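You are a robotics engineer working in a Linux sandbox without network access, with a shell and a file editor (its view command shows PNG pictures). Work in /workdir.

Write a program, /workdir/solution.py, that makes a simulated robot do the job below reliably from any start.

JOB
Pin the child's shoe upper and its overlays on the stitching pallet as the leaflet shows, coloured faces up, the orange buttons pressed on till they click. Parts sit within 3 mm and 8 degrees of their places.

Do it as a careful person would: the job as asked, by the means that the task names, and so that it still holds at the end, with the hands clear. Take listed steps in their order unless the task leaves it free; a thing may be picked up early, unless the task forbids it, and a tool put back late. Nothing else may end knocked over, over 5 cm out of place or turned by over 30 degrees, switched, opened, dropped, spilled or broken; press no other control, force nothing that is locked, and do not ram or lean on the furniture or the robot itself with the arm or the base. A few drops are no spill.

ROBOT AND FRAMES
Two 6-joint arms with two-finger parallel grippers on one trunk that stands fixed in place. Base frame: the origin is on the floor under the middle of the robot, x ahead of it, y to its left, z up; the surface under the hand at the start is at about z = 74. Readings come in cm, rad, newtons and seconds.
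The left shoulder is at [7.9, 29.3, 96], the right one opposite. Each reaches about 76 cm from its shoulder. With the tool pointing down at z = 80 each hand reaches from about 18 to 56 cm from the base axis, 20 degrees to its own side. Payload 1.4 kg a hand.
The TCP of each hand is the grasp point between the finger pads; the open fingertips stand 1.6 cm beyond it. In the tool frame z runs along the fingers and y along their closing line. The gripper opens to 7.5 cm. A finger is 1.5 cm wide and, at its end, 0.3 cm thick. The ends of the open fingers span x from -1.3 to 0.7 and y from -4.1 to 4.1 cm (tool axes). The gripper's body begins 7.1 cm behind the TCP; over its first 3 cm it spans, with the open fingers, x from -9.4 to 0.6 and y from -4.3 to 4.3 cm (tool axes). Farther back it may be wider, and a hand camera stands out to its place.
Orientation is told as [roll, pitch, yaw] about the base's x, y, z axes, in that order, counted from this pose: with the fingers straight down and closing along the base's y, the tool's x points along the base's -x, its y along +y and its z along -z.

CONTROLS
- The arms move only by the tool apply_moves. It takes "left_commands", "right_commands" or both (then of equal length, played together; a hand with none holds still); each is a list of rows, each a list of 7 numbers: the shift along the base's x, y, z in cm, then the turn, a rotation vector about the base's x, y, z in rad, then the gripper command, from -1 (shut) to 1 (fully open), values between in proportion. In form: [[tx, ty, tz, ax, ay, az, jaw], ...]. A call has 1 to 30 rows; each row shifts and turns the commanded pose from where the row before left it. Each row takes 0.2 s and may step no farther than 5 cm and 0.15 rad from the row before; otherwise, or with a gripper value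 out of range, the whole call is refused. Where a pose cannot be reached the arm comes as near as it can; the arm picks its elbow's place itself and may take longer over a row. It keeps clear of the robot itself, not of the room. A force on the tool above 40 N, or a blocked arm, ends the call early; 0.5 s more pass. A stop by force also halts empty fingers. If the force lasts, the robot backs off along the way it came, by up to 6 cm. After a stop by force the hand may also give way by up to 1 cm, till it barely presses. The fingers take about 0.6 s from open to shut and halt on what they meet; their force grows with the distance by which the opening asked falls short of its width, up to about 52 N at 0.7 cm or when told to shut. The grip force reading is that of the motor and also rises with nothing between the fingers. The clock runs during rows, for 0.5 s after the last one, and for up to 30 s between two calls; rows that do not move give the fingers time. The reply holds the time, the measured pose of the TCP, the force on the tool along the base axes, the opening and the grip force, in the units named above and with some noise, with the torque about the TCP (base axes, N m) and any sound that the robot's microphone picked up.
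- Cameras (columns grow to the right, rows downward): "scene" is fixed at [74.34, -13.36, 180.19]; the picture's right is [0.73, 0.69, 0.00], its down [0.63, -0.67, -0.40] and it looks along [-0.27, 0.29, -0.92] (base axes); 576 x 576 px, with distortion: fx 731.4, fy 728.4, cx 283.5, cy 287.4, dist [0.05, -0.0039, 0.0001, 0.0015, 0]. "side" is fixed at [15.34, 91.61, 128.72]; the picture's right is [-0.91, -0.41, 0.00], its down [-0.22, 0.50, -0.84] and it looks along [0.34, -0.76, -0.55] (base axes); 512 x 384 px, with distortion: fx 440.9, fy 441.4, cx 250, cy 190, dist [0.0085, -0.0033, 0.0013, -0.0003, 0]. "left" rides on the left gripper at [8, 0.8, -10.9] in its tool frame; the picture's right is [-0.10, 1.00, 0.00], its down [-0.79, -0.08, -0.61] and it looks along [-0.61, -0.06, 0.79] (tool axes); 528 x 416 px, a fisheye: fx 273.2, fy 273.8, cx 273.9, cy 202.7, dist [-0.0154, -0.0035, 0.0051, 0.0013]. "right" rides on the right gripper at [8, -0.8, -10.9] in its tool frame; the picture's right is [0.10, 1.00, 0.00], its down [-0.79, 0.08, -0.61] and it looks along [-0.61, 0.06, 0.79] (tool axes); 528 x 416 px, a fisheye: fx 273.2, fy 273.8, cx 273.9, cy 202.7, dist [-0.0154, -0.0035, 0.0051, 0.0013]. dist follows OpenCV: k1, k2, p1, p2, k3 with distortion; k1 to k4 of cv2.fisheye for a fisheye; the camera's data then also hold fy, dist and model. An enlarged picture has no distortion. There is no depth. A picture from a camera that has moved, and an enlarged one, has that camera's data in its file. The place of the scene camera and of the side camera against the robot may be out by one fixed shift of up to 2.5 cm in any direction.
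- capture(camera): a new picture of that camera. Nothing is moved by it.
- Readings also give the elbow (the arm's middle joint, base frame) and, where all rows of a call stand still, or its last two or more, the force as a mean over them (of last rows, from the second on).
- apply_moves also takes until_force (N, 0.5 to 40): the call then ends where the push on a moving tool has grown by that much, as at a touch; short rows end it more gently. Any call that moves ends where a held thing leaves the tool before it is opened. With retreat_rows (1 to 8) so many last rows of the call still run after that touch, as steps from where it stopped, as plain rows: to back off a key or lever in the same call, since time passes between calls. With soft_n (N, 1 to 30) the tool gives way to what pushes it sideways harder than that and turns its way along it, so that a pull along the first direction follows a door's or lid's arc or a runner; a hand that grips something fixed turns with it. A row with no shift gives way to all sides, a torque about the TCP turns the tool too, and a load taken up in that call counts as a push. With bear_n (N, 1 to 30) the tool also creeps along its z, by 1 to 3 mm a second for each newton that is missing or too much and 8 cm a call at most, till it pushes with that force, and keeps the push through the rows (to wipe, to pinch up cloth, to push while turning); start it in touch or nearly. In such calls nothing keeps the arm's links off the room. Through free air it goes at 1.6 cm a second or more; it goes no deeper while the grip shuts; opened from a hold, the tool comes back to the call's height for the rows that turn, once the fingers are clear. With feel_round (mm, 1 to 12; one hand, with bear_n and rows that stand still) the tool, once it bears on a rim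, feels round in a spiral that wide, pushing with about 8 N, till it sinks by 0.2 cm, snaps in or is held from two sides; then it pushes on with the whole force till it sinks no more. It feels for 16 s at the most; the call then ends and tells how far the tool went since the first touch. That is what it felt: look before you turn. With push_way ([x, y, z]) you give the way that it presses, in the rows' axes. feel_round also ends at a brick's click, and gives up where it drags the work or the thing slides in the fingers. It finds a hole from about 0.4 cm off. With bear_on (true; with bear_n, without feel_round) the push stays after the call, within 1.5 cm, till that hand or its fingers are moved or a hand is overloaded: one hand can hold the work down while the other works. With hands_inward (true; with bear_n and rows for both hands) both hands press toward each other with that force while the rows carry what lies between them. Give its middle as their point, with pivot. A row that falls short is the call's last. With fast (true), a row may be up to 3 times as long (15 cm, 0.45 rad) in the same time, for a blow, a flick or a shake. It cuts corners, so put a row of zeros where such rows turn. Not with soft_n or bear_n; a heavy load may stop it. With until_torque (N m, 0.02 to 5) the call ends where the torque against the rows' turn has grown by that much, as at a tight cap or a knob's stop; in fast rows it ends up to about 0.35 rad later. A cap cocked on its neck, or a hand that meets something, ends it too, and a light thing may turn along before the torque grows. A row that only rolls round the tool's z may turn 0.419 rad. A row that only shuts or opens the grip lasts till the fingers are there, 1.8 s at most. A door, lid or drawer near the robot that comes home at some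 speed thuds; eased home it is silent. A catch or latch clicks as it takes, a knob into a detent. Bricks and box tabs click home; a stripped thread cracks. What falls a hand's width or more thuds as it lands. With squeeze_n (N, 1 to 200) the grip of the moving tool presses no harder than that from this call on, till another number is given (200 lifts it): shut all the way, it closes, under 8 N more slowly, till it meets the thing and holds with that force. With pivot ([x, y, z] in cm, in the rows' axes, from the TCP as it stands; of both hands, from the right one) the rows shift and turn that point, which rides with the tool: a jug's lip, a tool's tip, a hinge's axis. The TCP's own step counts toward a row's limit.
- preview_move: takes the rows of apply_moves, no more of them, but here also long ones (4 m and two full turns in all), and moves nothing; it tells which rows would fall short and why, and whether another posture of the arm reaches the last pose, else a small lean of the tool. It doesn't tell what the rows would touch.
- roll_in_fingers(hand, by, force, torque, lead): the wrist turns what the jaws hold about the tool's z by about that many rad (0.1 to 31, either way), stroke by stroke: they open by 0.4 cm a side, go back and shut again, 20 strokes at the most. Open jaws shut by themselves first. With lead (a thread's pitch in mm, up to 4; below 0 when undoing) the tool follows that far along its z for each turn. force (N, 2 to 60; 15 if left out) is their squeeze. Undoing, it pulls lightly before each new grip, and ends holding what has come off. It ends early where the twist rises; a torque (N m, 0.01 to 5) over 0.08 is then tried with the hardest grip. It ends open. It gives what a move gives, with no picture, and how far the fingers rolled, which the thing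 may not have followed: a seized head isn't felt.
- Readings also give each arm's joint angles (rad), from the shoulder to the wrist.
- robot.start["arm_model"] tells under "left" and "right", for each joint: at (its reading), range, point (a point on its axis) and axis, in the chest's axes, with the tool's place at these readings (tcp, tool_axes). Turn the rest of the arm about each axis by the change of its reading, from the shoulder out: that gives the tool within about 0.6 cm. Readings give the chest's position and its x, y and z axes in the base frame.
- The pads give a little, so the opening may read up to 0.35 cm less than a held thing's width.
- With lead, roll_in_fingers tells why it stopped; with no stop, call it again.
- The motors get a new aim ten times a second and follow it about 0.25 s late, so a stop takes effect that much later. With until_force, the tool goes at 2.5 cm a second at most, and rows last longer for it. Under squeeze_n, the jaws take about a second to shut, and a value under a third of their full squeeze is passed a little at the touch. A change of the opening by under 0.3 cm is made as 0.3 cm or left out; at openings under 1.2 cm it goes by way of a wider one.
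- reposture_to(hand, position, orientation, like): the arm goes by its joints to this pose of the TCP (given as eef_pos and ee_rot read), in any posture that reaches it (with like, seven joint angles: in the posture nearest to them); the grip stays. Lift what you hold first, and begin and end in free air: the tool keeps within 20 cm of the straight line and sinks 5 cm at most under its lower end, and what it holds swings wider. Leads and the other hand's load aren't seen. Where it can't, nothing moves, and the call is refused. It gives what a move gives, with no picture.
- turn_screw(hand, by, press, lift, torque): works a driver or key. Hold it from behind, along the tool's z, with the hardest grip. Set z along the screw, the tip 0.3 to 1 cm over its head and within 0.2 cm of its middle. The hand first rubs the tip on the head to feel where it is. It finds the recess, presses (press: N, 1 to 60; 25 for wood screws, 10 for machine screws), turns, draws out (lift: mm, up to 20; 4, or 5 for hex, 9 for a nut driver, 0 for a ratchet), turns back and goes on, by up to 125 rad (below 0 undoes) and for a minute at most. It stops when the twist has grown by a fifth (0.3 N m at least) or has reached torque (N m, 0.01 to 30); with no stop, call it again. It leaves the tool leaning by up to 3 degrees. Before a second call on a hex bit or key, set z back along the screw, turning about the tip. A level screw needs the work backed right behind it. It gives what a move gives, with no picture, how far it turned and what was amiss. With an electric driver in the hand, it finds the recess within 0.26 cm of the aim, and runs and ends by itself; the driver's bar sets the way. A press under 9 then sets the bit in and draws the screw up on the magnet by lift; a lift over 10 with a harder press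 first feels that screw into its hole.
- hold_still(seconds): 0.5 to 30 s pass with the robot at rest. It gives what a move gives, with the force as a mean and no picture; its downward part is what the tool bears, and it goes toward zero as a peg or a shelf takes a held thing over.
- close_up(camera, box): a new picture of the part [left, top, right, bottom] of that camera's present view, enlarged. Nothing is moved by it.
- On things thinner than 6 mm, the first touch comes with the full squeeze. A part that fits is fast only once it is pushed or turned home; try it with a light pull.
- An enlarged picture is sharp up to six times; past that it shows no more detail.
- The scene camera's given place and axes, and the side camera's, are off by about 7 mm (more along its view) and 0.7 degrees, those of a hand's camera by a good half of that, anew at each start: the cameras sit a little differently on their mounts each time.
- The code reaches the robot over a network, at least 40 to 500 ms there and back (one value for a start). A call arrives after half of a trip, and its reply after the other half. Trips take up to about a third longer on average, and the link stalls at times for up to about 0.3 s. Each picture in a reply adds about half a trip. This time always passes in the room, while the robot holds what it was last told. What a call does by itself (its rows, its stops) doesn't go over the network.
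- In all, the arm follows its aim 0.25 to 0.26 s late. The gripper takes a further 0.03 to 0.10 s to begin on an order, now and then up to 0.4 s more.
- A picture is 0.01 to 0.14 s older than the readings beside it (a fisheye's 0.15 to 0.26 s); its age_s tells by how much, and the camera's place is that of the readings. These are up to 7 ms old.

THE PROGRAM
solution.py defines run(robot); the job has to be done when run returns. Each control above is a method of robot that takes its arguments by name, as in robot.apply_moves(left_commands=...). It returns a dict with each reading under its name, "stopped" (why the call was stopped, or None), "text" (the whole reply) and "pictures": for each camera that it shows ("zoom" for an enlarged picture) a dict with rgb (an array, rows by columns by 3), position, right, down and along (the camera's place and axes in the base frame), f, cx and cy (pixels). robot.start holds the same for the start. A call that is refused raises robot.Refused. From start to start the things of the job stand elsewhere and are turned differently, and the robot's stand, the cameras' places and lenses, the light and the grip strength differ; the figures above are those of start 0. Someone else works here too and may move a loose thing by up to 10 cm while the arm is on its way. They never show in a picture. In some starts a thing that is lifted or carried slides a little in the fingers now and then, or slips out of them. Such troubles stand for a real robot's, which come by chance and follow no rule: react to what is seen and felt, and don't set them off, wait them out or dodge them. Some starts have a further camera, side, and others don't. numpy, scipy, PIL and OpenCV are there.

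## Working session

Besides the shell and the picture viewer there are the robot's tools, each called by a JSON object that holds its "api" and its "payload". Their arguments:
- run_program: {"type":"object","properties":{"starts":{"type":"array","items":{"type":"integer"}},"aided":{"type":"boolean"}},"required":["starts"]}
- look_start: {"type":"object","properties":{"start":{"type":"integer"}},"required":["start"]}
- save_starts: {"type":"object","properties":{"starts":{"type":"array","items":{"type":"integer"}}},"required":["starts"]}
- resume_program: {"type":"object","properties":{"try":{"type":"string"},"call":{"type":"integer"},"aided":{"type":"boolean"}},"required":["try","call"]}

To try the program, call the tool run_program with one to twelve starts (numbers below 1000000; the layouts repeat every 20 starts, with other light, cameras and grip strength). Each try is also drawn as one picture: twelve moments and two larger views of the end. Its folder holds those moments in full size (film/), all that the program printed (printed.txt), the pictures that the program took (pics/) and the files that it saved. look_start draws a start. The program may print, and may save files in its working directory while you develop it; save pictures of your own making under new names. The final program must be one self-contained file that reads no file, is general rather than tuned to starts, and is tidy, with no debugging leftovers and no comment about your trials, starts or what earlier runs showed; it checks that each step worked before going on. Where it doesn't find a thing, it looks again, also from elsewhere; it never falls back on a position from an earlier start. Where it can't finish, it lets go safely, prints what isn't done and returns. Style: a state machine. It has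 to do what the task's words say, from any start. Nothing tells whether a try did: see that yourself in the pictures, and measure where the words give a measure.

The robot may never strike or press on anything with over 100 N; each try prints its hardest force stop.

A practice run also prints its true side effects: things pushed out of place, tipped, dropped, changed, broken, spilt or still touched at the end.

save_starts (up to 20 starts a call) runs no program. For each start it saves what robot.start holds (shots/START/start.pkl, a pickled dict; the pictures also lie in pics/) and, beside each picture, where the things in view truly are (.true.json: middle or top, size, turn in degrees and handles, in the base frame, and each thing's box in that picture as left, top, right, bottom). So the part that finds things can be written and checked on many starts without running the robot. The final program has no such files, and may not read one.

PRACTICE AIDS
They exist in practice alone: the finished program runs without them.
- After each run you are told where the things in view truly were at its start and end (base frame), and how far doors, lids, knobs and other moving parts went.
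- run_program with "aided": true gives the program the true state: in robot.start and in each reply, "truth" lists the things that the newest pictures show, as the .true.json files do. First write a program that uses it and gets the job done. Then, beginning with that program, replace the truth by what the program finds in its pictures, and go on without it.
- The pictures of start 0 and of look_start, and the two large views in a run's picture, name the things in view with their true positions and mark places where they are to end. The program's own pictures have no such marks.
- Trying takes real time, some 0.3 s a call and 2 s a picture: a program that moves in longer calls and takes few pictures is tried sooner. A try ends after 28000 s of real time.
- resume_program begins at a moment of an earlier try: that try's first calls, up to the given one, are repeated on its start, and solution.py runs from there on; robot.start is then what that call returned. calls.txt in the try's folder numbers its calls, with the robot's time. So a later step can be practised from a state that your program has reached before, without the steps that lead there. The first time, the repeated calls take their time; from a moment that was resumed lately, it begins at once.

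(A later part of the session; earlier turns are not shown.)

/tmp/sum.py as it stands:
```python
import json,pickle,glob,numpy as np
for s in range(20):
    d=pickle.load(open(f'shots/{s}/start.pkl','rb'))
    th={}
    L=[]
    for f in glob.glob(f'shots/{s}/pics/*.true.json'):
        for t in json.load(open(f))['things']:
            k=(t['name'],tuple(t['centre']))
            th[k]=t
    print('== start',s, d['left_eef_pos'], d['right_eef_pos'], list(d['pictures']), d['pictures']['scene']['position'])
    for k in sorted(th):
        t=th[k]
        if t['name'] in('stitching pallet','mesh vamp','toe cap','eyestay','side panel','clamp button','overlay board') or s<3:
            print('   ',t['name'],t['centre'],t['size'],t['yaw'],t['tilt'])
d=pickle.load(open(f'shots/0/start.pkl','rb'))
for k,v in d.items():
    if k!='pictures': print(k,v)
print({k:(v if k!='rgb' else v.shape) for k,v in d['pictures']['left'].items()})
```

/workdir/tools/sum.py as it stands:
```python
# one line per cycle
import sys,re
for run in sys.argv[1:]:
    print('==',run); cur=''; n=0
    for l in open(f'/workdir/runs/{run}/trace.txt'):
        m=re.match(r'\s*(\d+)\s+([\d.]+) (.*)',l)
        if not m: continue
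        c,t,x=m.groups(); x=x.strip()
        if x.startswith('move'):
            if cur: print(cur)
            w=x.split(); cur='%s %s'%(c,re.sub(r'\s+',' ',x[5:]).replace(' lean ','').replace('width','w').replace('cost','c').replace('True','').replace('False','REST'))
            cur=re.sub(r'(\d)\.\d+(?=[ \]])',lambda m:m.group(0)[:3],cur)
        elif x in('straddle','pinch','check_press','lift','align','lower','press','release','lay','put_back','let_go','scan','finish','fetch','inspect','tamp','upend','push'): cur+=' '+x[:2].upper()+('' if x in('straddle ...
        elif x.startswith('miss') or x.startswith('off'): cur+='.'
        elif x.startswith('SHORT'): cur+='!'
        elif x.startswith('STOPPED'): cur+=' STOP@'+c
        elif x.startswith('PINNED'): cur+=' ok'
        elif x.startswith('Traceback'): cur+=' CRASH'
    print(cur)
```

```bash
cd /workdir; cat src/plan.py; ls runs | tail -14; python3 tools/sum.py 018_start217 018_start234 018_start237
```

```text
# ---------------------------------------------------------------- choosing an arm, a grip and a way to the seat

def seat_between(first, second, z, turned=0.0):
    along = PINS[second] - PINS[first]
    return flat_pose(*(PINS[first] + along / 2), z, math.atan2(along[1], along[0]) + turned)


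TABLE, LAYER = 74.0, VAMP.thick + PANEL.thick
STAGES = [(VAMP, [flat_pose(0, 0, VAMP.thick, 0)]),
          (TOE_CAP, [flat_pose(*PINS[0], LAYER, 0)]),
          (EYESTAY, [seat_between(3, 5, LAYER), seat_between(4, 6, LAYER)]),
          (PANEL, [seat_between(7, 9, LAYER, -math.pi / 2), seat_between(8, 10, LAYER, -math.pi / 2)]),
          (BUTTON, [flat_pose(*PINS[k], LAYER + BUTTON.thick, 0) for k in (0, 9, 10)])]
LEANS = {0: 0.0, 10: 0.1, 20: 0.4, 28: 1.0, 36: 2.5, 41: 6.0, 45: 14.0, 48: 22.0, 50: 28.0, 52: 34.0, 54: 40.0}
TILT_ANGLES = np.repeat(np.arange(0, 0.41, 0.02), 24)[23:]
TILTS = np.array([pose(turn([angle * math.cos(k * math.pi / 12), angle * math.sin(k * math.pi / 12), 0]))
                  for k, angle in enumerate(TILT_ANGLES)])
TIPPING_LEANS = (-28, 40)
HOVER, REGRIP, NEVER = 6.0, 5.0, 1000.0


class Hold:
    """One way for one hand to pinch a kind of thing; `tool` is the tool's pose in the thing's frame.

    The finger tips go `dip` below the thing's top, and must not stand out below it by more than `overhang`.
    """

    def __init__(self, hand, kind, grip, flip, lean):
        middle, heading, self.width, cost = grip
        self.hand, self.kind, self.lean, self.cost = hand, kind, lean, cost + LEANS[lean]
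        self.off_table = 15.0 * (grip in kind.tapered)
        self.dip, self.overhang = {VAMP: (0.56, 0.95), BUTTON: (0.9 if lean < 45 else 1.1, -0.1)}.get(kind, (0.4, 0.7))
        yaw = math.radians(heading - 90 + 180 * flip)
        R = tool_turn(yaw, math.radians(lean))
        ahead = np.interp(lean, [0, 10, 20, 30, 40], [0.75, 0.7, 0.65, 0.55, 0.4] if kind is BUTTON else [0.7, 0.65, 0.45, 0.25, 0.1])
        grip = flat_pose(*middle, -self.dip, yaw)
        self.tool = pose(R, carry(grip, (-ahead, 0, 0)) - R @ FINGER_CORNER)
        self.fingers = carry(grip, [(x - ahead, side * (self.width / 2 + 0.8), 0) for x in (0, 0.7, 1.4) for side in (-1, 1)])

    def tips(self, tool):
        return carry(tool, FINGER_CORNER + np.outer([-0.5, 0.5], [0, self.width, 0]))

    def tilts(self, seats, tool):
        """For each seat, the least tilt of the held thing that brings it well within reach, and the tilt's angle.

        Only tilts are tried with which the holes get onto the pins before anything else touches down.
        """
        kind = self.kind
        low = np.vstack([kind.rims[1][::3], self.tips(tool) - 0.1 * UP])
        drop = carry_all(TILTS, kind.holes)[..., 2].max(axis=1) - carry_all(TILTS, low)[..., 2].min(axis=1)
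        allowed = TILT_ANGLES < 0.05 if kind is BUTTON else (drop < self.overhang) | (TILT_ANGLES == 0)
        middle = kind.holes.mean(axis=0)
        tilts, angles = pose(p=middle) @ TILTS[allowed] @ pose(p=-middle), TILT_ANGLES[allowed]
        best = np.argmax(np.minimum(self.hand.room(seats[:, None] @ tilts @ tool), 1.0) - 3.0 * angles, axis=1)
        return tilts[best], angles[best]

    def strain(self, places):
        """For each place of the thing, a cost that grows as the arm nears its limits."""
        tools = places @ self.tool
        room = np.minimum(self.hand.room(tools), self.hand.room(raised(tools, HOVER)) + 0.3)
        return np.where((room > 0.4) & (self.hand.clearance(tools) > 1.0), 4 / np.maximum(room, 0.4), NEVER)

    def pinning(self, seats, pallet):
        """For each seat, the cost of putting the thing on it."""
        tilts, angles = self.tilts(raised(seats, 1.0), self.tool)
        cost = self.cost + 1.5 * (self.strain(raised(seats, 1.0) @ tilts) + self.crowding(seats, pallet) + 15 * angles)
        if self.kind is BUTTON:
            cost += 1.0 * (self.lean == 0) + 12 / (1 + self.hand.sees(raised(seats, 1.0) @ self.tool, carry(pallet, PIN_TIPS.points))) ** 2
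        return cost

    def crowding(self, places, pallet):
        """For each place, a cost for fingers that come down on a pin, on the pallet's edge or, on a taper, on the table."""
        local = inverse(pallet) @ places
        fingers = carry_all(local, self.fingers)[..., :2]
        half = PALLET.outline.max()
        pin = np.linalg.norm(fingers[:, :, None] - PINS, axis=-1).min(axis=(1, 2)) < 0.9
        edge = (np.abs(local[:, :2, 3]).max(axis=1) > half) & (np.abs(fingers).max(axis=2).min(axis=1) < half + 0.4)
        return 8.0 * (pin | edge) + self.off_table * (places[:, 2, 3] < TABLE + self.kind.thick + 0.7)


class LevelHold(Hold):
    """The same pinch as `hold`, but with level fingers on a thing that lies tilted at `place`."""

    def __init__(self, hold, place):
        vars(self).update(vars(hold))
        level, edges = levelled(place) @ hold.tool, hold.tips(place @ hold.tool)
        self.dip += np.ptp(edges[:, 2])
        self.tool = inverse(place) @ shifted(level, (edges - hold.tips(level)).mean(axis=0) - UP * np.ptp(edges[:, 2]) / 2)


class TippingHold(Hold):
    """A pinch across a fallen button at `place`, at one end of the range over which the fingers can lean."""

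    def __init__(self, hand, place, heading, lean):
        self.hand, self.kind, self.lean, self.width, self.dip, self.cost, self.off_table = hand, BUTTON, lean, 2.0, 1.5, 0.0, 0.0
        self.depth = 1.15 if tilt_of(place) < 2.3 else 1.55
        middle = carry(place, BUTTON.middle)
        self.tool = inverse(place) @ self.round(flat_pose(*middle, heading), lean)
        self.fingers = carry(inverse(place) @ flat_pose(*middle, heading), list(itertools.product((-0.7, 0, 0.7), (-1.8, 1.8), (0,))))

    def round(self, middles, lean):
        """The tool's poses at this lean, for level poses that have the button's middle as their origin."""
        return middles @ pose(tool_turn(0, math.radians(lean))) @ pose(p=(-0.05, 0, -self.depth))


def holds_of(hands, kind):
    return [Hold(hand, kind, grip, flip, lean) for hand in hands for grip in kind.grips for flip in (0, 1) for lean in LEANS
            if lean < 45 or kind is BUTTON]


Move = collections.namedtuple("Move", "cost place hold goal seat")


def cheapest_move(kind, holds, places, seats, pallet, spots=(), awkward=0.0, regrip=False):
    """The next move of one of the things at `places`: onto a seat or, where a new grip is needed, to one of the spots.

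    `awkward` has a further cost for each hold at each spot; with `regrip` the move has to end on a spot.
    """
    own = np.array([hold.cost + hold.off_table for hold in holds])
    take = np.array([hold.cost + hold.strain(np.array(places)) + hold.crowding(np.array(places), pallet) for hold in holds])
    if not len(spots):
        spots, awkward = np.array(places[:1]), NEVER
    rest = np.array([hold.strain(spots) for hold in holds]) + awkward
    moves = {}
    for j, seat in enumerate(seats):
        goals = np.array(kind.alike(pallet @ seat))
        pin = np.array([hold.pinning(goals, pallet) for hold in holds])
        onward = pin.min(axis=1)
        for _ in range(2):
            put = rest + REGRIP + ((own + onward)[:, None] + rest).min(axis=0)
            onward = np.minimum(onward, put.min(axis=1))
        if regrip:
            pin, onward = pin + math.inf, put.min(axis=1)
        for i, place in enumerate(places):
            h = np.argmin(take[:, i] + onward)
            goal, to = (goals[np.argmin(pin[h])], seat) if pin[h].min() <= put[h].min() else (spots[np.argmin(put[h])], None)
            moves[i, j] = Move(min(take[h, i] + onward[h], NEVER), place, holds[h], goal, to)
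    pairings = ([moves[pair] for pair in enumerate(order)] for order in itertools.permutations(range(len(seats)), len(places)))
    return min(min(pairings, key=lambda pairing: sum(move.cost for move in pairing)), key=lambda move: move.cost)


def fetching_move(kind, holds, place, *task):
    """The move that takes a tilted thing with level fingers and lays it flat on the table."""
    move = cheapest_move(kind, holds, [levelled(place)], *task, regrip=True)
    hold = LevelHold(move.hold, place)
    goal = move.goal @ move.hold.tool @ inverse(hold.tool)
    return Move(move.cost, place, hold, raised(goal, TABLE - carry(goal, kind.rims[1])[:, 2].min()), None)


def tipping_move(hands, place, pallet, table, spots):
    """The move that takes a fallen button at one lean of the fingers and puts it down at another, so that it topples.

    A button that is upside down, or that can only be taken the wrong way round, needs further such moves.
    """
    axis, moves = place[:3, 2], []
    headings = math.atan2(axis[1], axis[0]) + np.arange(0, 6.2, math.pi if tilt_of(place) < 2.3 else math.pi / 6)
    middles = raised(spots, 1.05 - BUTTON.thick)
    for hand, heading, (first, last) in itertools.product(hands, headings, itertools.permutations(TIPPING_LEANS)):
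        hold = TippingHold(hand, place, heading, first)
        goals = hold.round(middles, last) @ inverse(hold.tool)
        ends = hold.strain(goals) + hold.strain(hold.round(middles, first) @ inverse(hold.tool)).clip(0, 8) + 8.0 * (goals[:, 2, 2] < 0.5)
        ends += 6 / np.clip(table.room(spots[:, None, :3, 3]), 0.1, 4) + 3.0 * (table.room(carry_all(goals @ hold.tool, BULK[:1])) < 1)
        if len(goals):
            cost = hold.strain(place[None])[0] + hold.crowding(place[None], pallet)[0] + ends.min()
            moves.append(Move(cost, place, hold, goals[np.argmin(ends)], None))
    return min(moves, key=lambda move: move.cost, default=Move(NEVER, place, None, None, None))
016_start211
017_start210
018_start212
018_start213
018_start214
018_start215
018_start216
018_start217
018_start218
018_start219
018_start230
018_start232
018_start234
018_start237
== 018_start217
21 vamp left20 w 6.7 c 3.2 [55.1 37.1] -> [53.9 8.6]  ST. PI LI AL... LO.. RE ok
71 toe cap right36 w 2.6 c 15.5 [ 60.5 -14. ] -> [46.7 8.6]  ST. PI LI AL.... LO.. RE ok
146 eyestay right10 w 1.8 c 12.0 [ 48.7 -15.2] -> [37. -2.5] REST ST.. PI LI LAY LET
188 eyestay left28 w 1.8 c 4.6 [37.7 -2.6] -> [57.8 10.3 ]  ST.. PI LI AL... LO.. RE ok
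251 eyestay left36 w 1.8 c 9.4 [ 43.7 -15.8 ] -> [57.2 5.8 ]  ST.. PI LI AL.. LO.. RE ok
303 side panel right20 w 4.2 c 12.5 [ 53.9 -10.2] -> [36.9 -1.2] REST ST. PI LI LAY LET
341 side panel left28 w 4.2 c 4.2 [36.9 -1.1] -> [58.8 15.1]  ST.. PI LI AL.... LO.. RE ok
420 side panel right41 w 4.2 c 17.7 [ 54.9 -19. ] -> [58.7 2.0]  ST. PI LI AL... LO.. RE ok
486 button left20 w 2.0 c 2.2 [36.8 24.1] -> [46.7 8.6]  ST... PI LI AL... LO.. PRE RE ok
559 button left28 w 2.0 c 4.4 [37.4 12.5] -> [58.6 16.2]  ST. PI LI AL.... LO.. AL.. LO.. PRE RE ok
660 button right50 w 2.0 c 51.0 [69.3 -0.4] -> [37. 12.] REST ST... PI LET
695 button right54 w 2.0 c 58.5 [70. 0.0] -> [37. 12.] REST ST.... PI LI LAY! STOP@732 LET
743 button left41 w 2.0 c 15.1 [61.6 6.8] -> [58.6 0.9]  SCA
817 button right40 w 2.0 c 11.5 [ 42.3 -48.6] -> [ 37.0 -18.1 ] REST SCA
869 button left40 w 2.0 c 3.4 [43.1 57.6] -> [37.8 24.3 ] REST SCA
952 button left41 w 2.0 c 14.9 [61.4 6.4] -> [58.6 0.9]  ST. PI LI AL... LO.. PRE RE ok FIN
== 018_start234
23 vamp left10 w 6.7 c 1.5 [47.7 39.4] -> [48.8 13.0]  ST. PI LI AL..... LO.. RE ok
131 toe cap right28 w 3.1 c 4.2 [ 52.8 -10.1] -> [41.6 13.1 ]  ST. PI LI AL.... LO.. RE ok
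198 eyestay left20 w 1.8 c 2.2 [ 36.0 -10.0] -> [52.1 15.8]  ST. PI LI AL... LO.. RE ok
253 eyestay left28 w 1.8 c 3.5 [ 41.0 -10.0] -> [52.1 10.2 ]  ST. PI LI AL... LO.. RE ok
311 side panel left28 w 4.2 c 3.5 [46.7 -5.6] -> [53.7 19.5]  ST. PI LI AL.... LO.. RE ok
374 side panel right36 w 4.2 c 9.1 [ 46.6 -14.5] -> [53.6 6.4]  ST. PI LI! STOP@393 PUT LAY LET
408 side panel left28 w 4.2 c 11.9 [53.8 1.9] -> [53.6 6.4] 
415 side panel right28 w 5.1 c 16.8 [53.9 2.2] -> [32.0 3.1] REST ST. PI LI LAY LET
456 side panel left20 w 4.2 c 2.8 [32.2 2.5] -> [53.6 6.4]  ST. PI LI AL... LO.. RE ok
522 button left10 w 2.0 c 1.5 [26.6 6.1] -> [41.6 13.0]  ST. PI LI AL.... LO.. PRE RE ok
620 button left10 w 2.0 c 2.7 [27.0 31.2] -> [53.5 20.6]  ST. PI LI AL... LO.. PRE RE ok
679 button left20 w 2.0 c 3.6 [33.0 12.9] -> [53.4 5.3]  ST. PI LI AL... LO.. PRE RE ok FIN
== 018_start237
22 vamp left20 w 6.7 c 3.3 [53.9 35.9] -> [52.5 7.4 ]  ST. PI LI AL... LO.. RE ok
72 toe cap right36 w 1.9 c 17.3 [ 59.2 -15. ] -> [45.3 7.4]  ST. PI LI AL... LO.. RE ok
131 eyestay left36 w 1.8 c 11.8 [ 42.5 -16.9] -> [55.8 4.5]  ST. PI LI AL... LO.. RE ok
187 eyestay right10 w 1.8 c 11.9 [ 47.4 -16.2] -> [35. -7.5] REST ST. PI LI LAY LET
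229 eyestay left28 w 1.8 c 4.0 [35.2 -6.6] -> [55.9 10.1]  ST. PI LI AL... LO.. AL... LO.. RE ok
309 side panel right20 w 4.2 c 12.5 [ 52.7 -11.4 ] -> [36. 2.7] REST ST. PI LI LAY LET
345 side panel left28 w 4.2 c 4.3 [36.3 3.1] -> [57.4 13.9]  ST. PI LI AL... LO.. RE ok
398 side panel right28 w 4.2 c 16.2 [ 53.7 -20.1] -> [57.3 0.7]  ST. PI LI AL... LO.. AL.. LO.. RE ok
463 button left20 w 2.0 c 2.2 [35.5 23.0] -> [45.3 7.4]  ST. PI LI AL.... LO.. AL.. LO.. PRE RE ok
571 button left28 w 2.0 c 4.4 [36.0 11.5] -> [57.3 15. ]  ST.. PI LI AL.... LO.. PRE RE ok
649 button right52 w 2.0 c 55.0 [67.8 -1.4] -> [36. 10.5] REST ST LET
668 button right52 w 2.0 c 56.0 [67.8 -1.4 ] -> [36. 11.5] REST ST.. LET
699 button right52 w 2.0 c 57.0 [67.8 -1.4] -> [35.5 11.5] REST ST. LET
722 button right52 w 2.0 c 57.3 [67.8 -1.4] -> [35.5 10.5] REST ST. PI LI LAY LET
769 button right36 w 2.0 c 8.0 [35.2 10.9] -> [57.1 -0.2]  ST. PI LI AL.... LO.. PRE RE ok FIN
```

```bash
cd /workdir; cat src/vision.py
```

```text
# ---------------------------------------------------------------- pictures

def logs(rgb):
    v = np.log(rgb + 6.0)
    return v[..., 1], v[..., 0] - v[..., 1], v[..., 2] - v[..., 1]


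def green(rgb):
    _, r, b = logs(rgb)
    return -r - 0.5 * b


def red(rgb):
    _, r, b = logs(rgb)
    return r + 0.8 * b


def blue(rgb):
    _, r, b = logs(rgb)
    return b - r


def orange(rgb):
    _, r, b = logs(rgb)
    return 0.7 * r - b


def white(rgb):
    g, _, b = logs(rgb)
    return 0.6 * g + 1.2 * b


def dark(rgb):
    g, _, b = logs(rgb)
    return b - 0.4 * g


def slate(rgb):
    g, _, b = logs(rgb)
    return b - 0.22 * g


class View:
    """One picture with its lens model and the camera's stated place."""

    def __init__(self, picture):
        self.rgb = picture["rgb"].astype(np.float32)
        self.size = np.array(self.rgb.shape[1::-1])
        axes = np.array([picture["right"], picture["down"], picture["along"]]).T
        self.place = pose(Rotation.from_matrix(axes).as_matrix(), picture["position"])
        self.focal = np.array([picture["f"], picture.get("fy", picture["f"])])
        self.centre = np.array([picture["cx"], picture["cy"]]) - 0.5
        self.fisheye = picture.get("model") == "fisheye"
        self.dist = np.array(picture.get("dist", np.zeros(5)), float)
        self.hidden = np.zeros(self.rgb.shape[:2], np.uint8)
        self.hidden[cv2.blur(self.rgb.max(axis=2), (3, 3)) < 3] = 1

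    def project(self, points):
        """Pixels of points given in the camera's frame."""
        k = self.dist
        if self.fisheye:
            r = np.hypot(points[..., 0], points[..., 1]) + 1e-9
            t = np.arctan2(r, points[..., 2])
            s = np.minimum(t, 1.3) ** 2
            xy = points[..., :2] * (t * (1 + s * (k[0] + s * (k[1] + s * (k[2] + s * k[3])))) / r)[..., None]
        else:
            x, y = np.moveaxis(points[..., :2] / np.maximum(points[..., 2:], 0.1), -1, 0)
            s = np.minimum(x * x + y * y, 1.0)
            gain = 1 + s * (k[0] + s * (k[1] + s * k[4]))
            xy = np.stack([x * gain + 2 * k[2] * x * y + k[3] * (s + 2 * x * x),
                           y * gain + 2 * k[3] * x * y + k[2] * (s + 2 * y * y)], -1)
        return xy * self.focal + self.centre

    def rays(self, pixels):
        """Unit directions, in the camera's frame, of pixels."""
        pixels = np.asarray(pixels, float)
        flat = (pixels - self.centre) / self.focal
        for _ in range(6):
            if self.fisheye:
                t = np.linalg.norm(flat, axis=-1, keepdims=True) + 1e-9
                rays = np.concatenate([flat * np.sin(t) / t, np.cos(t)], -1)
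            else:
                rays = unit(np.concatenate([flat, np.ones_like(flat[..., :1])], -1))
            flat = flat + (pixels - self.project(rays)) / self.focal
        return rays

    def colours(self, pixels):
        return cv2.remap(self.rgb, pixels.astype(np.float32), None, cv2.INTER_LINEAR, borderMode=cv2.BORDER_REPLICATE)

    def shows(self, pixels, border=3):
        inside = np.all((pixels >= border) & (pixels <= self.size - 1 - border), axis=-1)
        at = np.clip(np.rint(pixels), 0, self.size - 1).astype(int)
        return inside & (self.hidden[at[..., 1], at[..., 0]] == 0)

    def hide(self, outline, grow):
        """Marks what lies behind a closed outline, given in the camera's frame, as not to be searched."""
        pixels = np.rint(np.clip(self.project(outline), -4000, 4000)).astype(np.int32)
        cv2.fillPoly(self.hidden, [pixels], 1)
        cv2.polylines(self.hidden, [pixels], True, 1, 2 + int(2 * grow * self.scale(outline.mean(axis=0))))

    def hide_solid(self, corners, grow):
        """The same for a small convex body."""
        hull = cv2.convexHull(self.project(corners).astype(np.float32), returnPoints=False)
        self.hide(corners[hull[:, 0]], grow)

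    def copy(self):
        twin = copy.copy(self)
        twin.hidden = self.hidden.copy()
        return twin

    def scale(self, point):
        """Pixels per cm at a point given in the camera's frame."""
        return self.focal[0] / np.linalg.norm(point)


# ---------------------------------------------------------------- marks that a model is matched by

def ring(centre, radius, count=16):
    angles = np.arange(count) * 2 * math.pi / count
    return np.asarray(centre, float) + radius * np.c_[np.cos(angles), np.sin(angles)]


def at_height(points, z):
    return np.c_[points, np.full(len(points), z)]


def spread(corners, step, closed=True):
    """Evenly spaced points along a polyline, with the normals on its right-hand side."""
    corners = np.asarray(corners, float)
    path = np.vstack([corners, corners[:1]]) if closed else corners
    sides = np.diff(path, axis=0)
    ends = np.r_[0, np.cumsum(np.linalg.norm(sides, axis=1))]
    count = max(int(round(ends[-1] / step)), 2)
    along = (np.arange(count) + 0.5) * ends[-1] / count
    side = unit(sides[np.searchsorted(ends, along) - 1])
    points = np.stack([np.interp(along, ends, column) for column in path.T], -1)
    return points, np.c_[side[:, 1], -side[:, 0]]


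def peak_offset(values, index):
    """Sub-sample place of each row's peak at `index`."""
    rows = np.arange(len(values))
    index = np.clip(index, 1, values.shape[1] - 2)
    a, b, c = values[rows, index - 1], values[rows, index], values[rows, index + 1]
    return index + np.clip(0.5 * (a - c) / np.minimum(a - 2 * b + c, -1e-6), -1, 1)


class Edge:
    """An anticlockwise outline where the colour `tone` ends; `thick` is the depth of its side wall."""

    fine = False

    def __init__(self, corners, z, thick, tone, step, contrast=0.12, sigma=0.5, closed=True):
        points, normals = spread(corners, step, closed)
        self.points, self.normals = at_height(points, z), at_height(normals, 0)
        self.thick, self.tone, self.contrast, self.sigma = thick, tone, contrast, sigma

    def silhouette(self, eye):
        """Samples of the outline seen from `eye`: points, directions along and across it, and the top's edge."""
        facing = np.sum((eye - self.points) * self.normals, axis=1) > 0
        return self.points - np.outer(facing, UP) * self.thick, np.cross(UP, self.normals), self.normals, self.points

    def profiles(self, view, T, reach):
        """The visible samples, and the steps across them at which colours are compared."""
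        points, along, across, top = self.silhouette(inverse(T)[:3, 3])
        pixels = view.project(carry(T, points))
        along, across, top = (view.project(carry(T, p)) - pixels for p in (points + 0.01 * along, points + 0.01 * across, top))
        normals = unit(along[:, ::-1] * [1, -1] + 1e-12)
        normals *= np.sign(np.sum(normals * across, axis=1, keepdims=True))
        seen = view.shows(pixels) & view.shows(pixels + 2 * normals) & view.shows(pixels - 2 * normals)
        steps = np.arange(-2 * int(reach + 4), 2 * int(reach + 4) + 1) / 2.0
        return points[seen], pixels[seen], normals[seen], -np.sum(top * normals, axis=1)[seen], steps

    @staticmethod
    def across(view, pixels, normals, steps):
        line = pixels[:, None] + normals[:, None] * steps[None, :, None]
        side = normals[:, None, ::-1] * [1, -1]
        return sum(view.colours(line + k * side) for k in (-1, 0, 1)) / 3, view.shows(line, 1)

    def match(self, view, T, reach):
        points, pixels, normals, wall, steps = self.profiles(view, T, reach)
        if not len(points):
            return None
        rgb, seen = self.across(view, pixels, normals, steps)
        width = 2.0 if reach < 8 else 3.5
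        fall = -gaussian_filter1d(self.tone(rgb), width, axis=1, order=1) * width * 2.5
        score = np.tanh(fall / (3 * self.contrast))
        if self.thick:
            shade = -gaussian_filter1d(logs(rgb)[0], width, axis=1, order=1) * width * 2.5
            inner = np.clip(np.arange(len(steps)) - np.rint(2 * wall)[:, None].astype(int), 0, len(steps) - 1)
            score += 0.4 * np.tanh(np.take_along_axis(shade, inner, 1) / 0.3) * (wall[:, None] > 3) * (score > 0.2)
        score = np.where(seen & (np.abs(steps) <= reach), score * (1 - 0.35 * (steps / reach) ** 2), -1)
        best = np.argmax(score, axis=1)
        slope = np.linalg.norm(gaussian_filter1d(rgb, 1.6, axis=1, order=1), axis=2)
        near = np.abs(np.arange(len(steps)) - best[:, None]) <= 3
        place = peak_offset(slope, np.argmax(slope * near, axis=1))
        found = fall[np.arange(len(best)), best] > self.contrast
        return Matches(view, points, pixels + normals * (steps[0] + place / 2)[:, None], normals, found, self.sigma)


class LooseEdge(Edge):
    """The outline of something with a little play, of use only in pictures too coarse to show the play."""

    def match(self, view, T, reach):
        return super().match(view, T, reach) if view.fisheye else None


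class Drum(Edge):
    """The outline of a cylinder whose top edge is rounded off."""

    def __init__(self, radius, height, rounding, tone, contrast):
        super().__init__(ring((0, 0), radius, 64), 0.0, 0.0, tone, 2 * math.pi * radius / 64, contrast)
        self.radius, self.height, self.rounding = radius, height, rounding

    def silhouette(self, eye):
        out = self.normals
        sight = eye - self.radius * out + self.rounding * UP
        facing = np.sum(sight * out, axis=1)
        bulge = unit(out * abs(sight[0, 2]) + np.outer(np.maximum(-facing, 0), UP))
        top = (self.radius - self.rounding) * out + self.rounding * (bulge - UP)
        ends = np.where(((facing > 0) == (sight[0, 2] > 0))[:, None], self.radius * out - self.height * UP, top)
        half = math.acos(min(1.0, self.radius / np.linalg.norm(eye[:2])))
        sides = np.repeat([turn([0, 0, math.atan2(eye[1], eye[0]) + a])[:, 0] for a in (-half, half)], 10, 0)
        walls = self.radius * sides - np.outer(np.tile(np.linspace(self.rounding, self.height, 12)[1:-1], 2), UP)
        points = np.vstack([ends, walls])
        return points, np.vstack([np.cross(UP, out), np.tile(UP, (20, 1))]), np.vstack([out, sides]), points


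class Rim(Edge):
    """A hole's or an eyelet's rim, which may be lighter or darker than what surrounds it."""

    fine = True

    def __init__(self, centres, radius, z, sigma=0.5):
        circle = ring((0, 0), 1.0, 12)
        self.points = at_height(np.vstack([np.add(c, radius * circle) for c in centres]), z)
        self.normals = at_height(np.tile(circle, (len(centres), 1)), 0)
        self.thick, self.sigma, self.radius = 0.0, sigma, radius

    def match(self, view, T, reach):
        points, pixels, normals, _, steps = self.profiles(view, T, reach)
        if not len(points) or view.scale(carry(T, points[0])) * self.radius < 7:
            return None
        rgb, _ = self.across(view, pixels, normals, steps)
        slope = np.linalg.norm(gaussian_filter1d(rgb, 1.6, axis=1, order=1), axis=2)
        best = np.argmax(np.sqrt(slope) * np.maximum(1 - 0.7 * (steps / reach) ** 2, 0), axis=1)
        found = slope[np.arange(len(best)), best] > 2.0
        return Matches(view, points, pixels + normals * (steps[0] + peak_offset(slope, best) / 2)[:, None], normals, found, self.sigma)


class Line(Edge):
    """A thin white printed line."""

    def __init__(self, corners, z, step, width):
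        super().__init__(corners, z, 0.0, None, step, sigma=0.4)
        self.width = width

    def match(self, view, T, reach):
        points, pixels, normals, _, steps = self.profiles(view, T, reach + 3)
        if not len(points):
            return None
        rgb, seen = self.across(view, pixels, normals, steps)
        light = rgb[..., 0] + rgb[..., 2] + 12
        half = max(1.0, 0.5 * self.width * view.scale(carry(T, points.mean(axis=0))))
        core = gaussian_filter1d(light, 1.4 * half, axis=1)
        gap = int(round(2 * half + 4))
        ridge = np.log(core / np.maximum(np.roll(core, gap, 1), np.roll(core, -gap, 1)))
        score = np.where(seen & (np.abs(steps) <= reach), np.tanh(ridge / 0.3) * (1 - 0.35 * (steps / reach) ** 2), -1)
        best = np.argmax(score, axis=1)
        near = np.abs(np.arange(len(steps)) - best[:, None]) <= 2
        place = peak_offset(core, np.argmax(core * near, axis=1))
        found = ridge[np.arange(len(best)), best] > 0.07
        return Matches(view, points, pixels + normals * (steps[0] + place / 2)[:, None], normals, found, self.sigma)


class Tips:
    """The flat tips of upright pins: a bright spot tells where a pin is sideways, its far rim where it ends."""

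    fine = True

    def __init__(self, points, radius, sigma=0.35):
        self.points, self.radius, self.sigma = np.asarray(points, float), radius, sigma

    def bright_spot(self, view, pixel, axes, reach):
        half = int(2.2 * np.linalg.norm(axes, 2) + 3)
        grid = np.dstack(np.meshgrid(*[np.arange(-half, half + 0.1, 0.5)] * 2))
        r = np.sqrt(np.einsum("...i,ij,...j", grid, np.linalg.inv(axes.T @ axes + 1.2 * np.eye(2)), grid))
        disc, halo = np.clip(1.25 - r, 0, 0.5), np.clip(0.45 - np.abs(r - 1.6), 0, 1)
        span = half + int(reach) + 2
        light = view.colours(pixel + np.dstack(np.meshgrid(*[np.arange(-span, span + 0.1, 0.5)] * 2))).min(axis=2) + 6
        inner, outer = (cv2.matchTemplate(light, (k / k.sum()).astype(np.float32), cv2.TM_CCORR) for k in (disc, halo))
        gain = inner - outer
        i, j = np.unravel_index(np.argmax(gain), gain.shape)
        place = np.array([peak_offset(gain[i:i + 1], np.array([j]))[0], peak_offset(gain.T[j:j + 1], np.array([i]))[0]])
        found = inner[i, j] > 1.15 * outer[i, j] and 0 < min(i, j) and max(i, j) < len(gain) - 1
        return pixel + (place - (len(gain) - 1) / 2) / 2, found

    def match(self, view, T, reach):
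        rows = []
        for point in self.points:
            rim = point + self.radius * unit((point - inverse(T)[:3, 3]) * [1, 1, 0])
            pixel, *near = view.project(carry(T, point + self.radius * np.vstack([np.zeros(3), np.eye(3)])))
            if not view.shows(pixel + ring((0, 0), 3, 4)).all():
                continue
            axes, along = np.array(near[:2]) - pixel, unit(near[2] - pixel)
            spot, found = self.bright_spot(view, pixel, axes, reach)
            steps = np.arange(-3, 2 * np.linalg.norm(axes, 2) + 4, 0.5)
            fall = -gaussian_filter1d(view.colours((spot + np.outer(steps, along))[None]).min(axis=2), 1.2, axis=1, order=1)
            end = spot + along * (steps[0] + peak_offset(fall, np.argmax(fall, axis=1))[0] / 2)
            rows += [(point, spot, along[::-1] * [1, -1], found), (rim, end, along, found)]
        return Matches(view, *map(np.array, zip(*rows)), self.sigma) if rows else None


class Matches:
    """Model points and where a picture shows them, along one direction each."""

    def __init__(self, view, points, pixels, normals, found, sigma):
        self.view, self.sigma, self.tried = view, sigma, len(points)
        self.points, self.pixels, self.normals = points[found], pixels[found], normals[found]

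    def misses(self, T):
        return np.sum((self.view.project(carry(T, self.points)) - self.pixels) * self.normals, axis=1)


class Fit:
    """The pose, in a camera's frame, at which a model's marks agree best with that camera's pictures.

    `slack` tells how far the guess may be out, in cm along and radians about the model's own axes;
    marks are looked for up to `within` cm from where the guess puts them.
    """

    def __init__(self, views, marks, guess, slack, within, pivot=(0.0, 0.0, 0.0)):
        self.guess, self.slack, self.pivot = guess, np.asarray(slack, float), np.asarray(pivot, float)
        self.change = np.zeros(6)
        self.spread = np.diag(self.slack ** 2)
        self.refine(views, marks, within)

    @property
    def pose(self):
        return self.pose_at(self.change)

    def pose_at(self, change):
        R = turn(change[3:])
        return self.guess @ pose(R, change[:3] + self.pivot - R @ self.pivot)

    def refine(self, views, marks, within):
        reaches = np.array([within * view.scale(carry(self.pose, self.pivot)) for view in views])
        while True:
            reaches = np.clip(reaches, 2.0, 60.0)
            T = self.pose
            found = [(mark, mark.match(view, T, reach), reach) for view, reach in zip(views, reaches)
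                     for mark in marks if reach <= 5 or not mark.fine]
            self.matches = [(mark, m) for mark, m, _ in found if m is not None]
            self.settle([(m, reach) for _, m, reach in found if m is not None and len(m.points)])
            if reaches.max() <= 2.0:
                return
            reaches *= 0.55

    def settle(self, groups):
        if not groups:
            return
        reach, sigma = np.repeat([(reach, m.sigma) for m, reach in groups], [len(m.points) for m, _ in groups], 0).T

        def misses(change):
            T = self.pose_at(change)
            return np.concatenate([m.misses(T) for m, _ in groups])

        miss = misses(self.change)
        J = np.stack([misses(self.change + 1e-4 * e) - miss for e in np.eye(6)], 1) / 1e-4
        for part in (1.0, 0.7, 0.5, 0.35, 0.25, 0.25):
            weight = (1 + (miss / np.maximum(part * reach, 0.8)) ** 2) ** -2 / (sigma * reach / 2) ** 2
            self.spread = np.linalg.inv(J.T @ (J * weight[:, None]) + np.diag(self.slack ** -2))
            self.change = self.change - self.spread @ (J.T @ (weight * miss) + self.change / self.slack ** 2)
            miss = misses(self.change)

    def agreeing(self, only=None):
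        """How many of the visible samples agree with the pose, and how many were visible."""
        groups = [m for mark, m in self.matches if only is None or mark in only]
        return sum(int(np.sum(np.abs(m.misses(self.pose)) < 1.3)) for m in groups), sum(m.tried for m in groups)

    def share(self, only=None):
        good, tried = self.agreeing(only)
        return good / (tried + 4)

    def merit(self):
        good, tried = self.agreeing()
        return good - 0.4 * tried

    def doubt(self, point):
        """Standard error, in cm, of a model point's place."""
        J = np.c_[np.eye(3), np.cross(np.eye(3), np.asarray(point) - self.pivot).T]
        return math.sqrt(np.trace(J @ self.spread @ J.T))


def search(view, camera, kind, middle, span, count):
    """The likeliest level poses of a kind of thing up to `span` cm from `middle`, the best first."""
    pitch = kind.pitch
    rim = int(kind.radius / pitch) + 2
    half = np.ceil(np.broadcast_to(span, 2) / pitch).astype(int)
    x, y = np.meshgrid(*[middle[k] + pitch * np.arange(-half[k] - rim, half[k] + rim + 1) for k in (0, 1)], indexing="ij")
    local = carry(inverse(camera), np.dstack([x, y, np.full_like(x, middle[2])]))
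    pixels = view.project(local)
    seen = cv2.erode(np.uint8(view.shows(pixels, 1) & (local[..., 2] > 1)), np.ones((3, 3)))
    slope = np.array(np.gradient(cv2.GaussianBlur(kind.tone(view.colours(pixels)), (0, 0), 1.2))) * 3.3
    slope = np.float32(slope * seen / np.hypot(np.hypot(*slope), 2 * kind.contrast))
    points, normals = spread(kind.outline, kind.length / 44)
    yaws = np.linspace(0, 2 * math.pi / kind.symmetry, 1 + int(2 * math.pi / kind.symmetry * kind.radius / (1.6 * pitch)), False)
    scores = np.zeros((len(yaws), *(2 * half + 1)), np.float32)
    for score, yaw in zip(scores, yaws):
        R = turn([0, 0, yaw])[:2, :2]
        for (i, j), normal in zip(np.rint(points @ R.T / pitch).astype(int) + rim, np.float32(normals @ R.T)):
            window = slope[:, i:i + score.shape[0], j:j + score.shape[1]]
            score -= normal[0] * window[0] + normal[1] * window[1]
    best, poses = scores.max(axis=0) / len(points), []
    while len(poses) < count and best.max() > 0.2:
        i, j = np.unravel_index(np.argmax(best), best.shape)
        poses.append(flat_pose(x[i + rim, j + rim], y[i + rim, j + rim], middle[2], yaws[np.argmax(scores[:, i, j])]))
        cv2.circle(best, (int(j), int(i)), int(max(1.5, kind.radius / 3) / pitch), 0, -1)
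    return poses


class BareTable:
    """A map of how much empty table top there is round each point, from a picture of the whole bench."""

    PITCH, CORNER, SHAPE = 0.25, np.array([18.0, -36.0]), (248, 360)

    def __init__(self, view, camera, height, known):
        """`known` are points (x, y) most of which lie on the bare top."""
        grid = self.CORNER + self.PITCH * np.dstack(np.indices(self.SHAPE))
        pixels = view.project(carry(inverse(camera), np.dstack([grid, np.full(self.SHAPE, height)])))
        g, r, b = logs(cv2.GaussianBlur(view.colours(pixels), (0, 0), 1.0))
        at = self.cells(known)
        g, r, b = (c - np.median(c[at]) for c in (g, r, b))
        plain = np.hypot(*np.gradient(g)) < 0.05
        like = (np.abs(r) < 0.06) & (np.abs(b + 0.5 * r) < 0.06) & (g > -0.8) & plain & view.shows(pixels)
        labels = cv2.connectedComponents(cv2.morphologyEx(np.uint8(like), cv2.MORPH_OPEN, np.ones((3, 3))), connectivity=4)[1]
        bare = np.isin(labels, np.flatnonzero(np.bincount(labels[at]) > 4)) & (labels > 0)
        self.map = cv2.distanceTransform(np.pad(np.uint8(bare), 1), cv2.DIST_L2, 5)[1:-1, 1:-1] * self.PITCH
        self.away = cv2.distanceTransform(np.uint8(~bare), cv2.DIST_L2, 5) * self.PITCH

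    def cells(self, points):
        index = np.clip(np.rint((points[..., :2] - self.CORNER) / self.PITCH), 0, np.array(self.SHAPE) - 1).astype(int)
        return index[..., 0], index[..., 1]

    def room(self, points):
        """The least distance from the points in each row to anything but bare table."""
        return self.map[self.cells(points)].min(axis=-1)

    def distance(self, point):
        """How far a point is from the nearest bare table."""
        return self.away[self.cells(point)]

    def spots(self, kind, height, near, within):
        """Level poses, up to `within` cm from a point, at which a thing fits."""
        shape = np.vstack([at_height(spread(kind.outline, 0.6)[0], 0), kind.inside])
        centres = self.CORNER + self.PITCH * np.argwhere(self.map[::2, ::2] > 0) * 2
        centres = centres[np.linalg.norm(centres - near, axis=1) < within]
        spots = []
        for yaw in np.arange(0, 2 * math.pi, math.pi / 12):
            T = flat_pose(0, 0, height, yaw) @ pose(p=-shape.mean(axis=0))
            margin = self.room(centres[:, None] + carry(T, shape)[:, :2])
            while len(margin) and margin.max() > 0.2:
                k = np.argmax(margin)
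                spots.append(shifted(T, (*centres[k], 0)))
                margin[np.linalg.norm(centres - centres[k], axis=1) < 3.5] = 0
        return np.reshape(spots, (-1, 4, 4))


class Camera:
    """One of the robot's cameras, fixed at the pose `camera`."""

    def __init__(self, robot, name):
        self.robot, self.name = robot, name

    def view(self, reply):
        return View(next(iter(reply["pictures"].values())))

    def look(self):
        return self.view(self.robot.capture(camera=self.name))

    def zoom(self, wide, points):
        """An enlarged picture of points given in the camera's frame."""
        pixels = wide.project(points)
        half = min(max(44, 0.55 * np.ptp(pixels, axis=0).max() + 10), wide.size.min() / 2)
        middle = np.clip((pixels.min(axis=0) + pixels.max(axis=0)) / 2, half, wide.size - half)
        return self.view(self.robot.close_up(camera=self.name, box=[int(v) for v in (*(middle - half), *(middle + half))]))

    def sharpen(self, wide, fit, kind):
        """Refines a fit in an enlarged picture; returns both pictures."""
        views = [wide, self.zoom(wide, carry(fit.pose, np.vstack(kind.rims)))]
        fit.refine(views, kind.marks, max(0.15, 4 / wide.scale(fit.pose[:3, 3])))
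        return views
```

```bash
cd /workdir; cat tools/tr.sh; bash tools/tr.sh 018_start217 655 965 | cut -c1-200 | head -150
```

```text
#!/bin/bash
# tr.sh RUN from to [grep]
awk -v a=$2 -v b=$3 '$1+0>=a && $1+0<=b && $2 ~ /^[0-9.]+$/ {$2=""; print}' /workdir/runs/$1/trace.txt | grep -E "${4:-.}" | sed 's/\[ /[/g; s/ \]/]/g' | cut -c1-170
655  PINNED button
655  begin_part
655  survey
659  scene pallet [53.95 8.61 74.96] 0.91
660  button 0.82 blue -0.57 axis [-0.01 -0.01 1.]
660  spot button [69.32 -0.44 75.34] 15 tilt 1 0.82
660  away 1.2 False
660  plan
660  move button right lean 50 width 2.0 cost 51.0 [69.32 -0.44] -> [37. 12.] False
660  reach
665  button 0.95 blue -0.73 axis [0.05 -0.01 1.]
665  spot button [69.47 0.21 74.63] 15 tilt 3 0.95
665  straddle
670  rivals [0.62 0.62 0.55 0.55 0.56 0.56 0.54]
670  part [69.83 0.31 74.68] tilt [1.5 -0.8] moved [0.36 0.1 0.05] [(106, 168)]
670  off [-0.43 -0.06 1.04] [0. 0. 0.01]
674  part [69.53 0.23 74.58] tilt [2.6 -1.1] moved [-0.3 -0.09 -0.1] [(151, 168)]
674  off [0.52 0.1 2.47] [-0.01 -0. -0.04]
679  part [69.56 0.24 74.61] tilt [2.5 -1.] moved [0.03 0.01 0.03] [(151, 168)]
679  off [0.03 -0.01 2.2] [-0. -0. -0.01]
684  at grip [-0.01 -0.03 0.53] [-1.1, -0.7, 2.8]
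684  pinch
685  gap 0.0 width 2.0
685  let_go
689  survey
694  scene pallet [53.95 8.62 74.96] 0.90
695  button 0.84 blue -0.55 axis [-0.01 -0.01 1.]
695  spot button [70. 0.09 75.4] 15 tilt 1 0.84
695  away 1.4 False
695  plan
695  move button right lean 54 width 2.0 cost 58.5 [70. 0.09] -> [37. 12.] False
695  reach
701  button 0.91 blue -0.71 axis [0.05 -0.02 1.]
701  spot button [70.07 0.79 74.61] 15 tilt 3 0.91
701  straddle
706  rivals [0.77 0.77 0.74 0.74 0.74 0.73 0.7]
706  part [70.41 0.78 74.56] tilt [2. -1.1] moved [0.34 -0.01 -0.05] [(132, 168)]
706  off [-0.49 0.32 1.65] [-0.01 -0.01 0.01]
710  rivals [0.59 0.58 0.66 0.67 0.67 0.67 0.67]
710  part [70.52 0.89 74.51] tilt [19.7 6.8] moved [0.11 0.11 -0.05] [(116, 168)]
710  off [0.14 -0.43 1.5] [-0.01 -0. -0.08]
714  part [70.42 0.75 74.68] tilt [2.4 -0.4] moved [-0.11 -0.15 0.17] [(148, 152)]
714  off [-5.02 -2.16 1.99] [0.02 0.01 0.06]
719  rivals [0.31 0.52 0.45 0.26 0.33 0.32 0.51]
719  part [70.41 0.85 74.57] tilt [1.5 -1.2] moved [-0. 0.1 -0.11] [(89, 168)]
719  off [0.36 0.05 1.45] [-0.01 -0. -0.02]
725  at grip [0.37 0.13 0.57] [-4.1, -2.4, 3.7]
725  pinch
726  gap 1.82 width 2.0
726  overhang -0.79
726  lift
731  rivals [0.79 0.79 0.86 0.5 0.5 0.79 0.52]
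731  part [70.2 0.7 77.22] tilt [3.4 -0.6] moved [0.02 -0.04 -0.17] [(114, 141)]
731  lay
732  SHORT []
732  STOPPED stopped in row 9 (right hand): the held thing left the tool; the commanded pose is now the measured one
732  let_go
736  survey
742  scene pallet [53.95 8.62 74.93] 0.89
743  rivals [0.69 0.69 0.78 0.81 0.81 0.75 0.73]
743  button 0.81 blue -0.62 axis [0.04 -0.12 0.99]
743  spot button [61.64 6.47 78.04] 13 tilt 7 0.81
743  away 5.5 True
743  plan
743  move button left lean 41 width 2.0 cost 15.1 [61.62 6.89] -> [58.6 0.94] True
743  reach
748  rivals [0.78 0.77 0.78 0.78 0.78 0.78 0.78]
748  button 0.66 blue -0.78 axis [0.19 0.11 0.98]
748  spot button [61.74 7.23 77.03] -0 tilt 13 0.78
749  rivals [0.19 0.15 0.34 0.37 0.34 0.38 0.35]
749  button 0.44 blue -0.06 axis [0.99 0.11 0.06]
749  spot button [60.63 6.16 75.14] 19 tilt 33 0.38
749  survey
755  scene pallet [53.95 8.62 74.96] 0.90
756  rivals [0.27 0.23 0.78 0.45 0.44 0.78 0.35]
756  button 0.66 blue -0.94 axis [0. 0.82 0.58]
756  spot button [52.92 56.16 76.1] 13 tilt 55 0.78
757  rivals [0.31 0.24 0.38 0.4 0.37 0.48 0.5]
757  button 0.50 blue -0.41 axis [-0.02 0.99 0.1]
757  spot button [42.39 55.99 74.85] 14 tilt 30 0.50
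758  rivals [0.42 0.38 0.53 0.46 0.55 0.52 0.49]
758  button 0.63 blue 0.01 axis [0.11 -0.99 0.08]
758  spot button [54.01 5.54 74.9] 13 tilt 17 0.55
758  study
762  pallet [54.05 9.22 75.46] [(181, 192), (21, 40), (104, 128)] doubt 0.027 True
762  bias [0.44 -1.26 0.05] [-3.45 -1.4 0.94]
762  scan
766  rivals [0.12 0.11 0.19 0.2 0.23 0.19 0.19]
766  button 0.23 blue -0.00 axis [0.41 -0.91 0.01]
766  spot button [54.21 15.03 76.83] 2 tilt 21 0.23
773  rivals [0.59 0.61 0.62 0.63 0.54 0.55 0.62]
773  button 0.69 blue -0.04 axis [1. -0.02 -0.01]
773  spot button [55.6 11.43 74.97] 15 tilt 3 0.61
774  rivals [0.36 0.19 0.66 0.58 0.65 0.45 0.66]
774  button 0.60 blue -0.04 axis [-1. -0.04 0.04]
774  spot button [56.71 4.72 73.29] 13 tilt 25 0.66
775  rivals [0.33 0.2 0.67 0.65 0.66 0.67 0.44]
775  button 0.55 blue -0.04 axis [0.03 -0.89 0.45]
775  spot button [51.52 6.72 80.4] 13 tilt 64 0.67
782  rivals [0.4 0.2 0.38 0.6 0.32 0.4 0.6]
782  button 0.52 blue -0.82 axis [-0.01 1. 0.08]
782  spot button [60.71 59.39 75.48] 23 tilt 63 0.60
783  rivals [0.28 0.39 0.5 0.5 0.52 0.48 0.45]
783  button 0.58 blue -0.71 axis [0.06 0.99 0.13]
783  spot button [52.3 54.24 74.68] 1 tilt 30 0.52
784  rivals [0.25 0.22 0.31 0.32 0.33 0.31 0.3]
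784  button 0.46 blue -0.71 axis [0.04 0.98 0.17]
784  spot button [50.1 53.41 77.84] 15 tilt 1 0.25
785  rivals [0.21 0.17 0.4 0.34 0.48 0.37 0.51]
785  button 0.41 blue -0.66 axis [-0.05 -0.98 -0.2]
785  spot button [45.88 59.27 75.43] -8 tilt 27 0.51
786  rivals [0.21 0.18 0.26 0.47 0.27 0.34 0.2]
786  button 0.56 blue -0.54 axis [-0.02 1. 0.05]
786  spot button [41.27 54.17 74.37] 15 tilt 19 0.47
787  rivals [0.22 0.22 0.22 0.22 0.2 0.24 0.15]
787  button 0.33 blue -0.26 axis [0.02 -1. 0.02]
787  spot button [60.57 52.09 76.28] 15 tilt 2 0.22
788  rivals [0.2 0.19 0.16 0.22 0.17 0.17 0.17]
788  button 0.23 blue -0.23 axis [1. 0.02 -0.01]
788  spot button [39.91 60.27 75.73] 0 tilt 3 0.20
793  rivals [0.45 0.16 0.7 0.7 0.71 0.7 0.72]
793  button 0.66 blue -0.72 axis [-1. 0.03 0.03]
793  spot button [43.92 57.2 77.23] 20 tilt 40 0.72
794  rivals [0.4 0.2 0.37 0.42 0.35 0.41 0.37]
794  button 0.46 blue -0.76 axis [0.1 -0.99 -0.05]
794  spot button [40.44 53.44 76.4] 15 tilt 4 0.40
808  rivals [0.21 0.07 0.19 0.29 0.39 0.32 0.29]
808  button 0.31 blue -0.05 axis [0.04 1. -0.]
808  spot button [55.08 5.22 75.56] 18 tilt 41 0.39
809  rivals [0.27 0.16 0.33 0.33 0.27 0.64 0.61]
809  button 0.52 blue -0.05 axis [-0.04 0.76 0.65]
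809  spot button [56.61 5.35 76.35] 0 tilt 50 0.64
810  rivals [0.15 0.14 0.87 0.94 0.89 0.93 0.93]
810  button 0.94 blue -0.59 axis [0.03 0.03 1.]
810  spot button [46.38 8.02 76.88] 0 tilt 2 0.94
817  button 0.85 blue -1.15 axis [-0.08 0.04 1.]
817  spot button [42.31 -48.67 79.1] -70 tilt 175 0.85
817  plan
817  move button right lean 40 width 2.0 cost 11.5 [42.31 -48.67] -> [37.05 -18.1] False
817  reach
821  rivals [0.76 0.76 0.77 0.77 0.77 0.77 0.77]
821  button 0.64 blue -1.04 axis [0.18 0.04 0.98]
821  spot button [42.99 -48.16 78.26] 15 tilt 10 0.76
821  survey
825  scene pallet [53.95 8.61 74.96] 0.91
826  rivals [0.28 0.22 0.77 0.48 0.41 0.76 0.4]
826  button 0.65 blue -0.95 axis [0. 0.82 0.58]
826  spot button [52.92 56.19 76.04] 13 tilt 55 0.77
827  rivals [0.31 0.24 0.73 0.74 0.5 0.53 0.54]
827  button 0.62 blue -0.94 axis [0.01 0.82 0.57]
```

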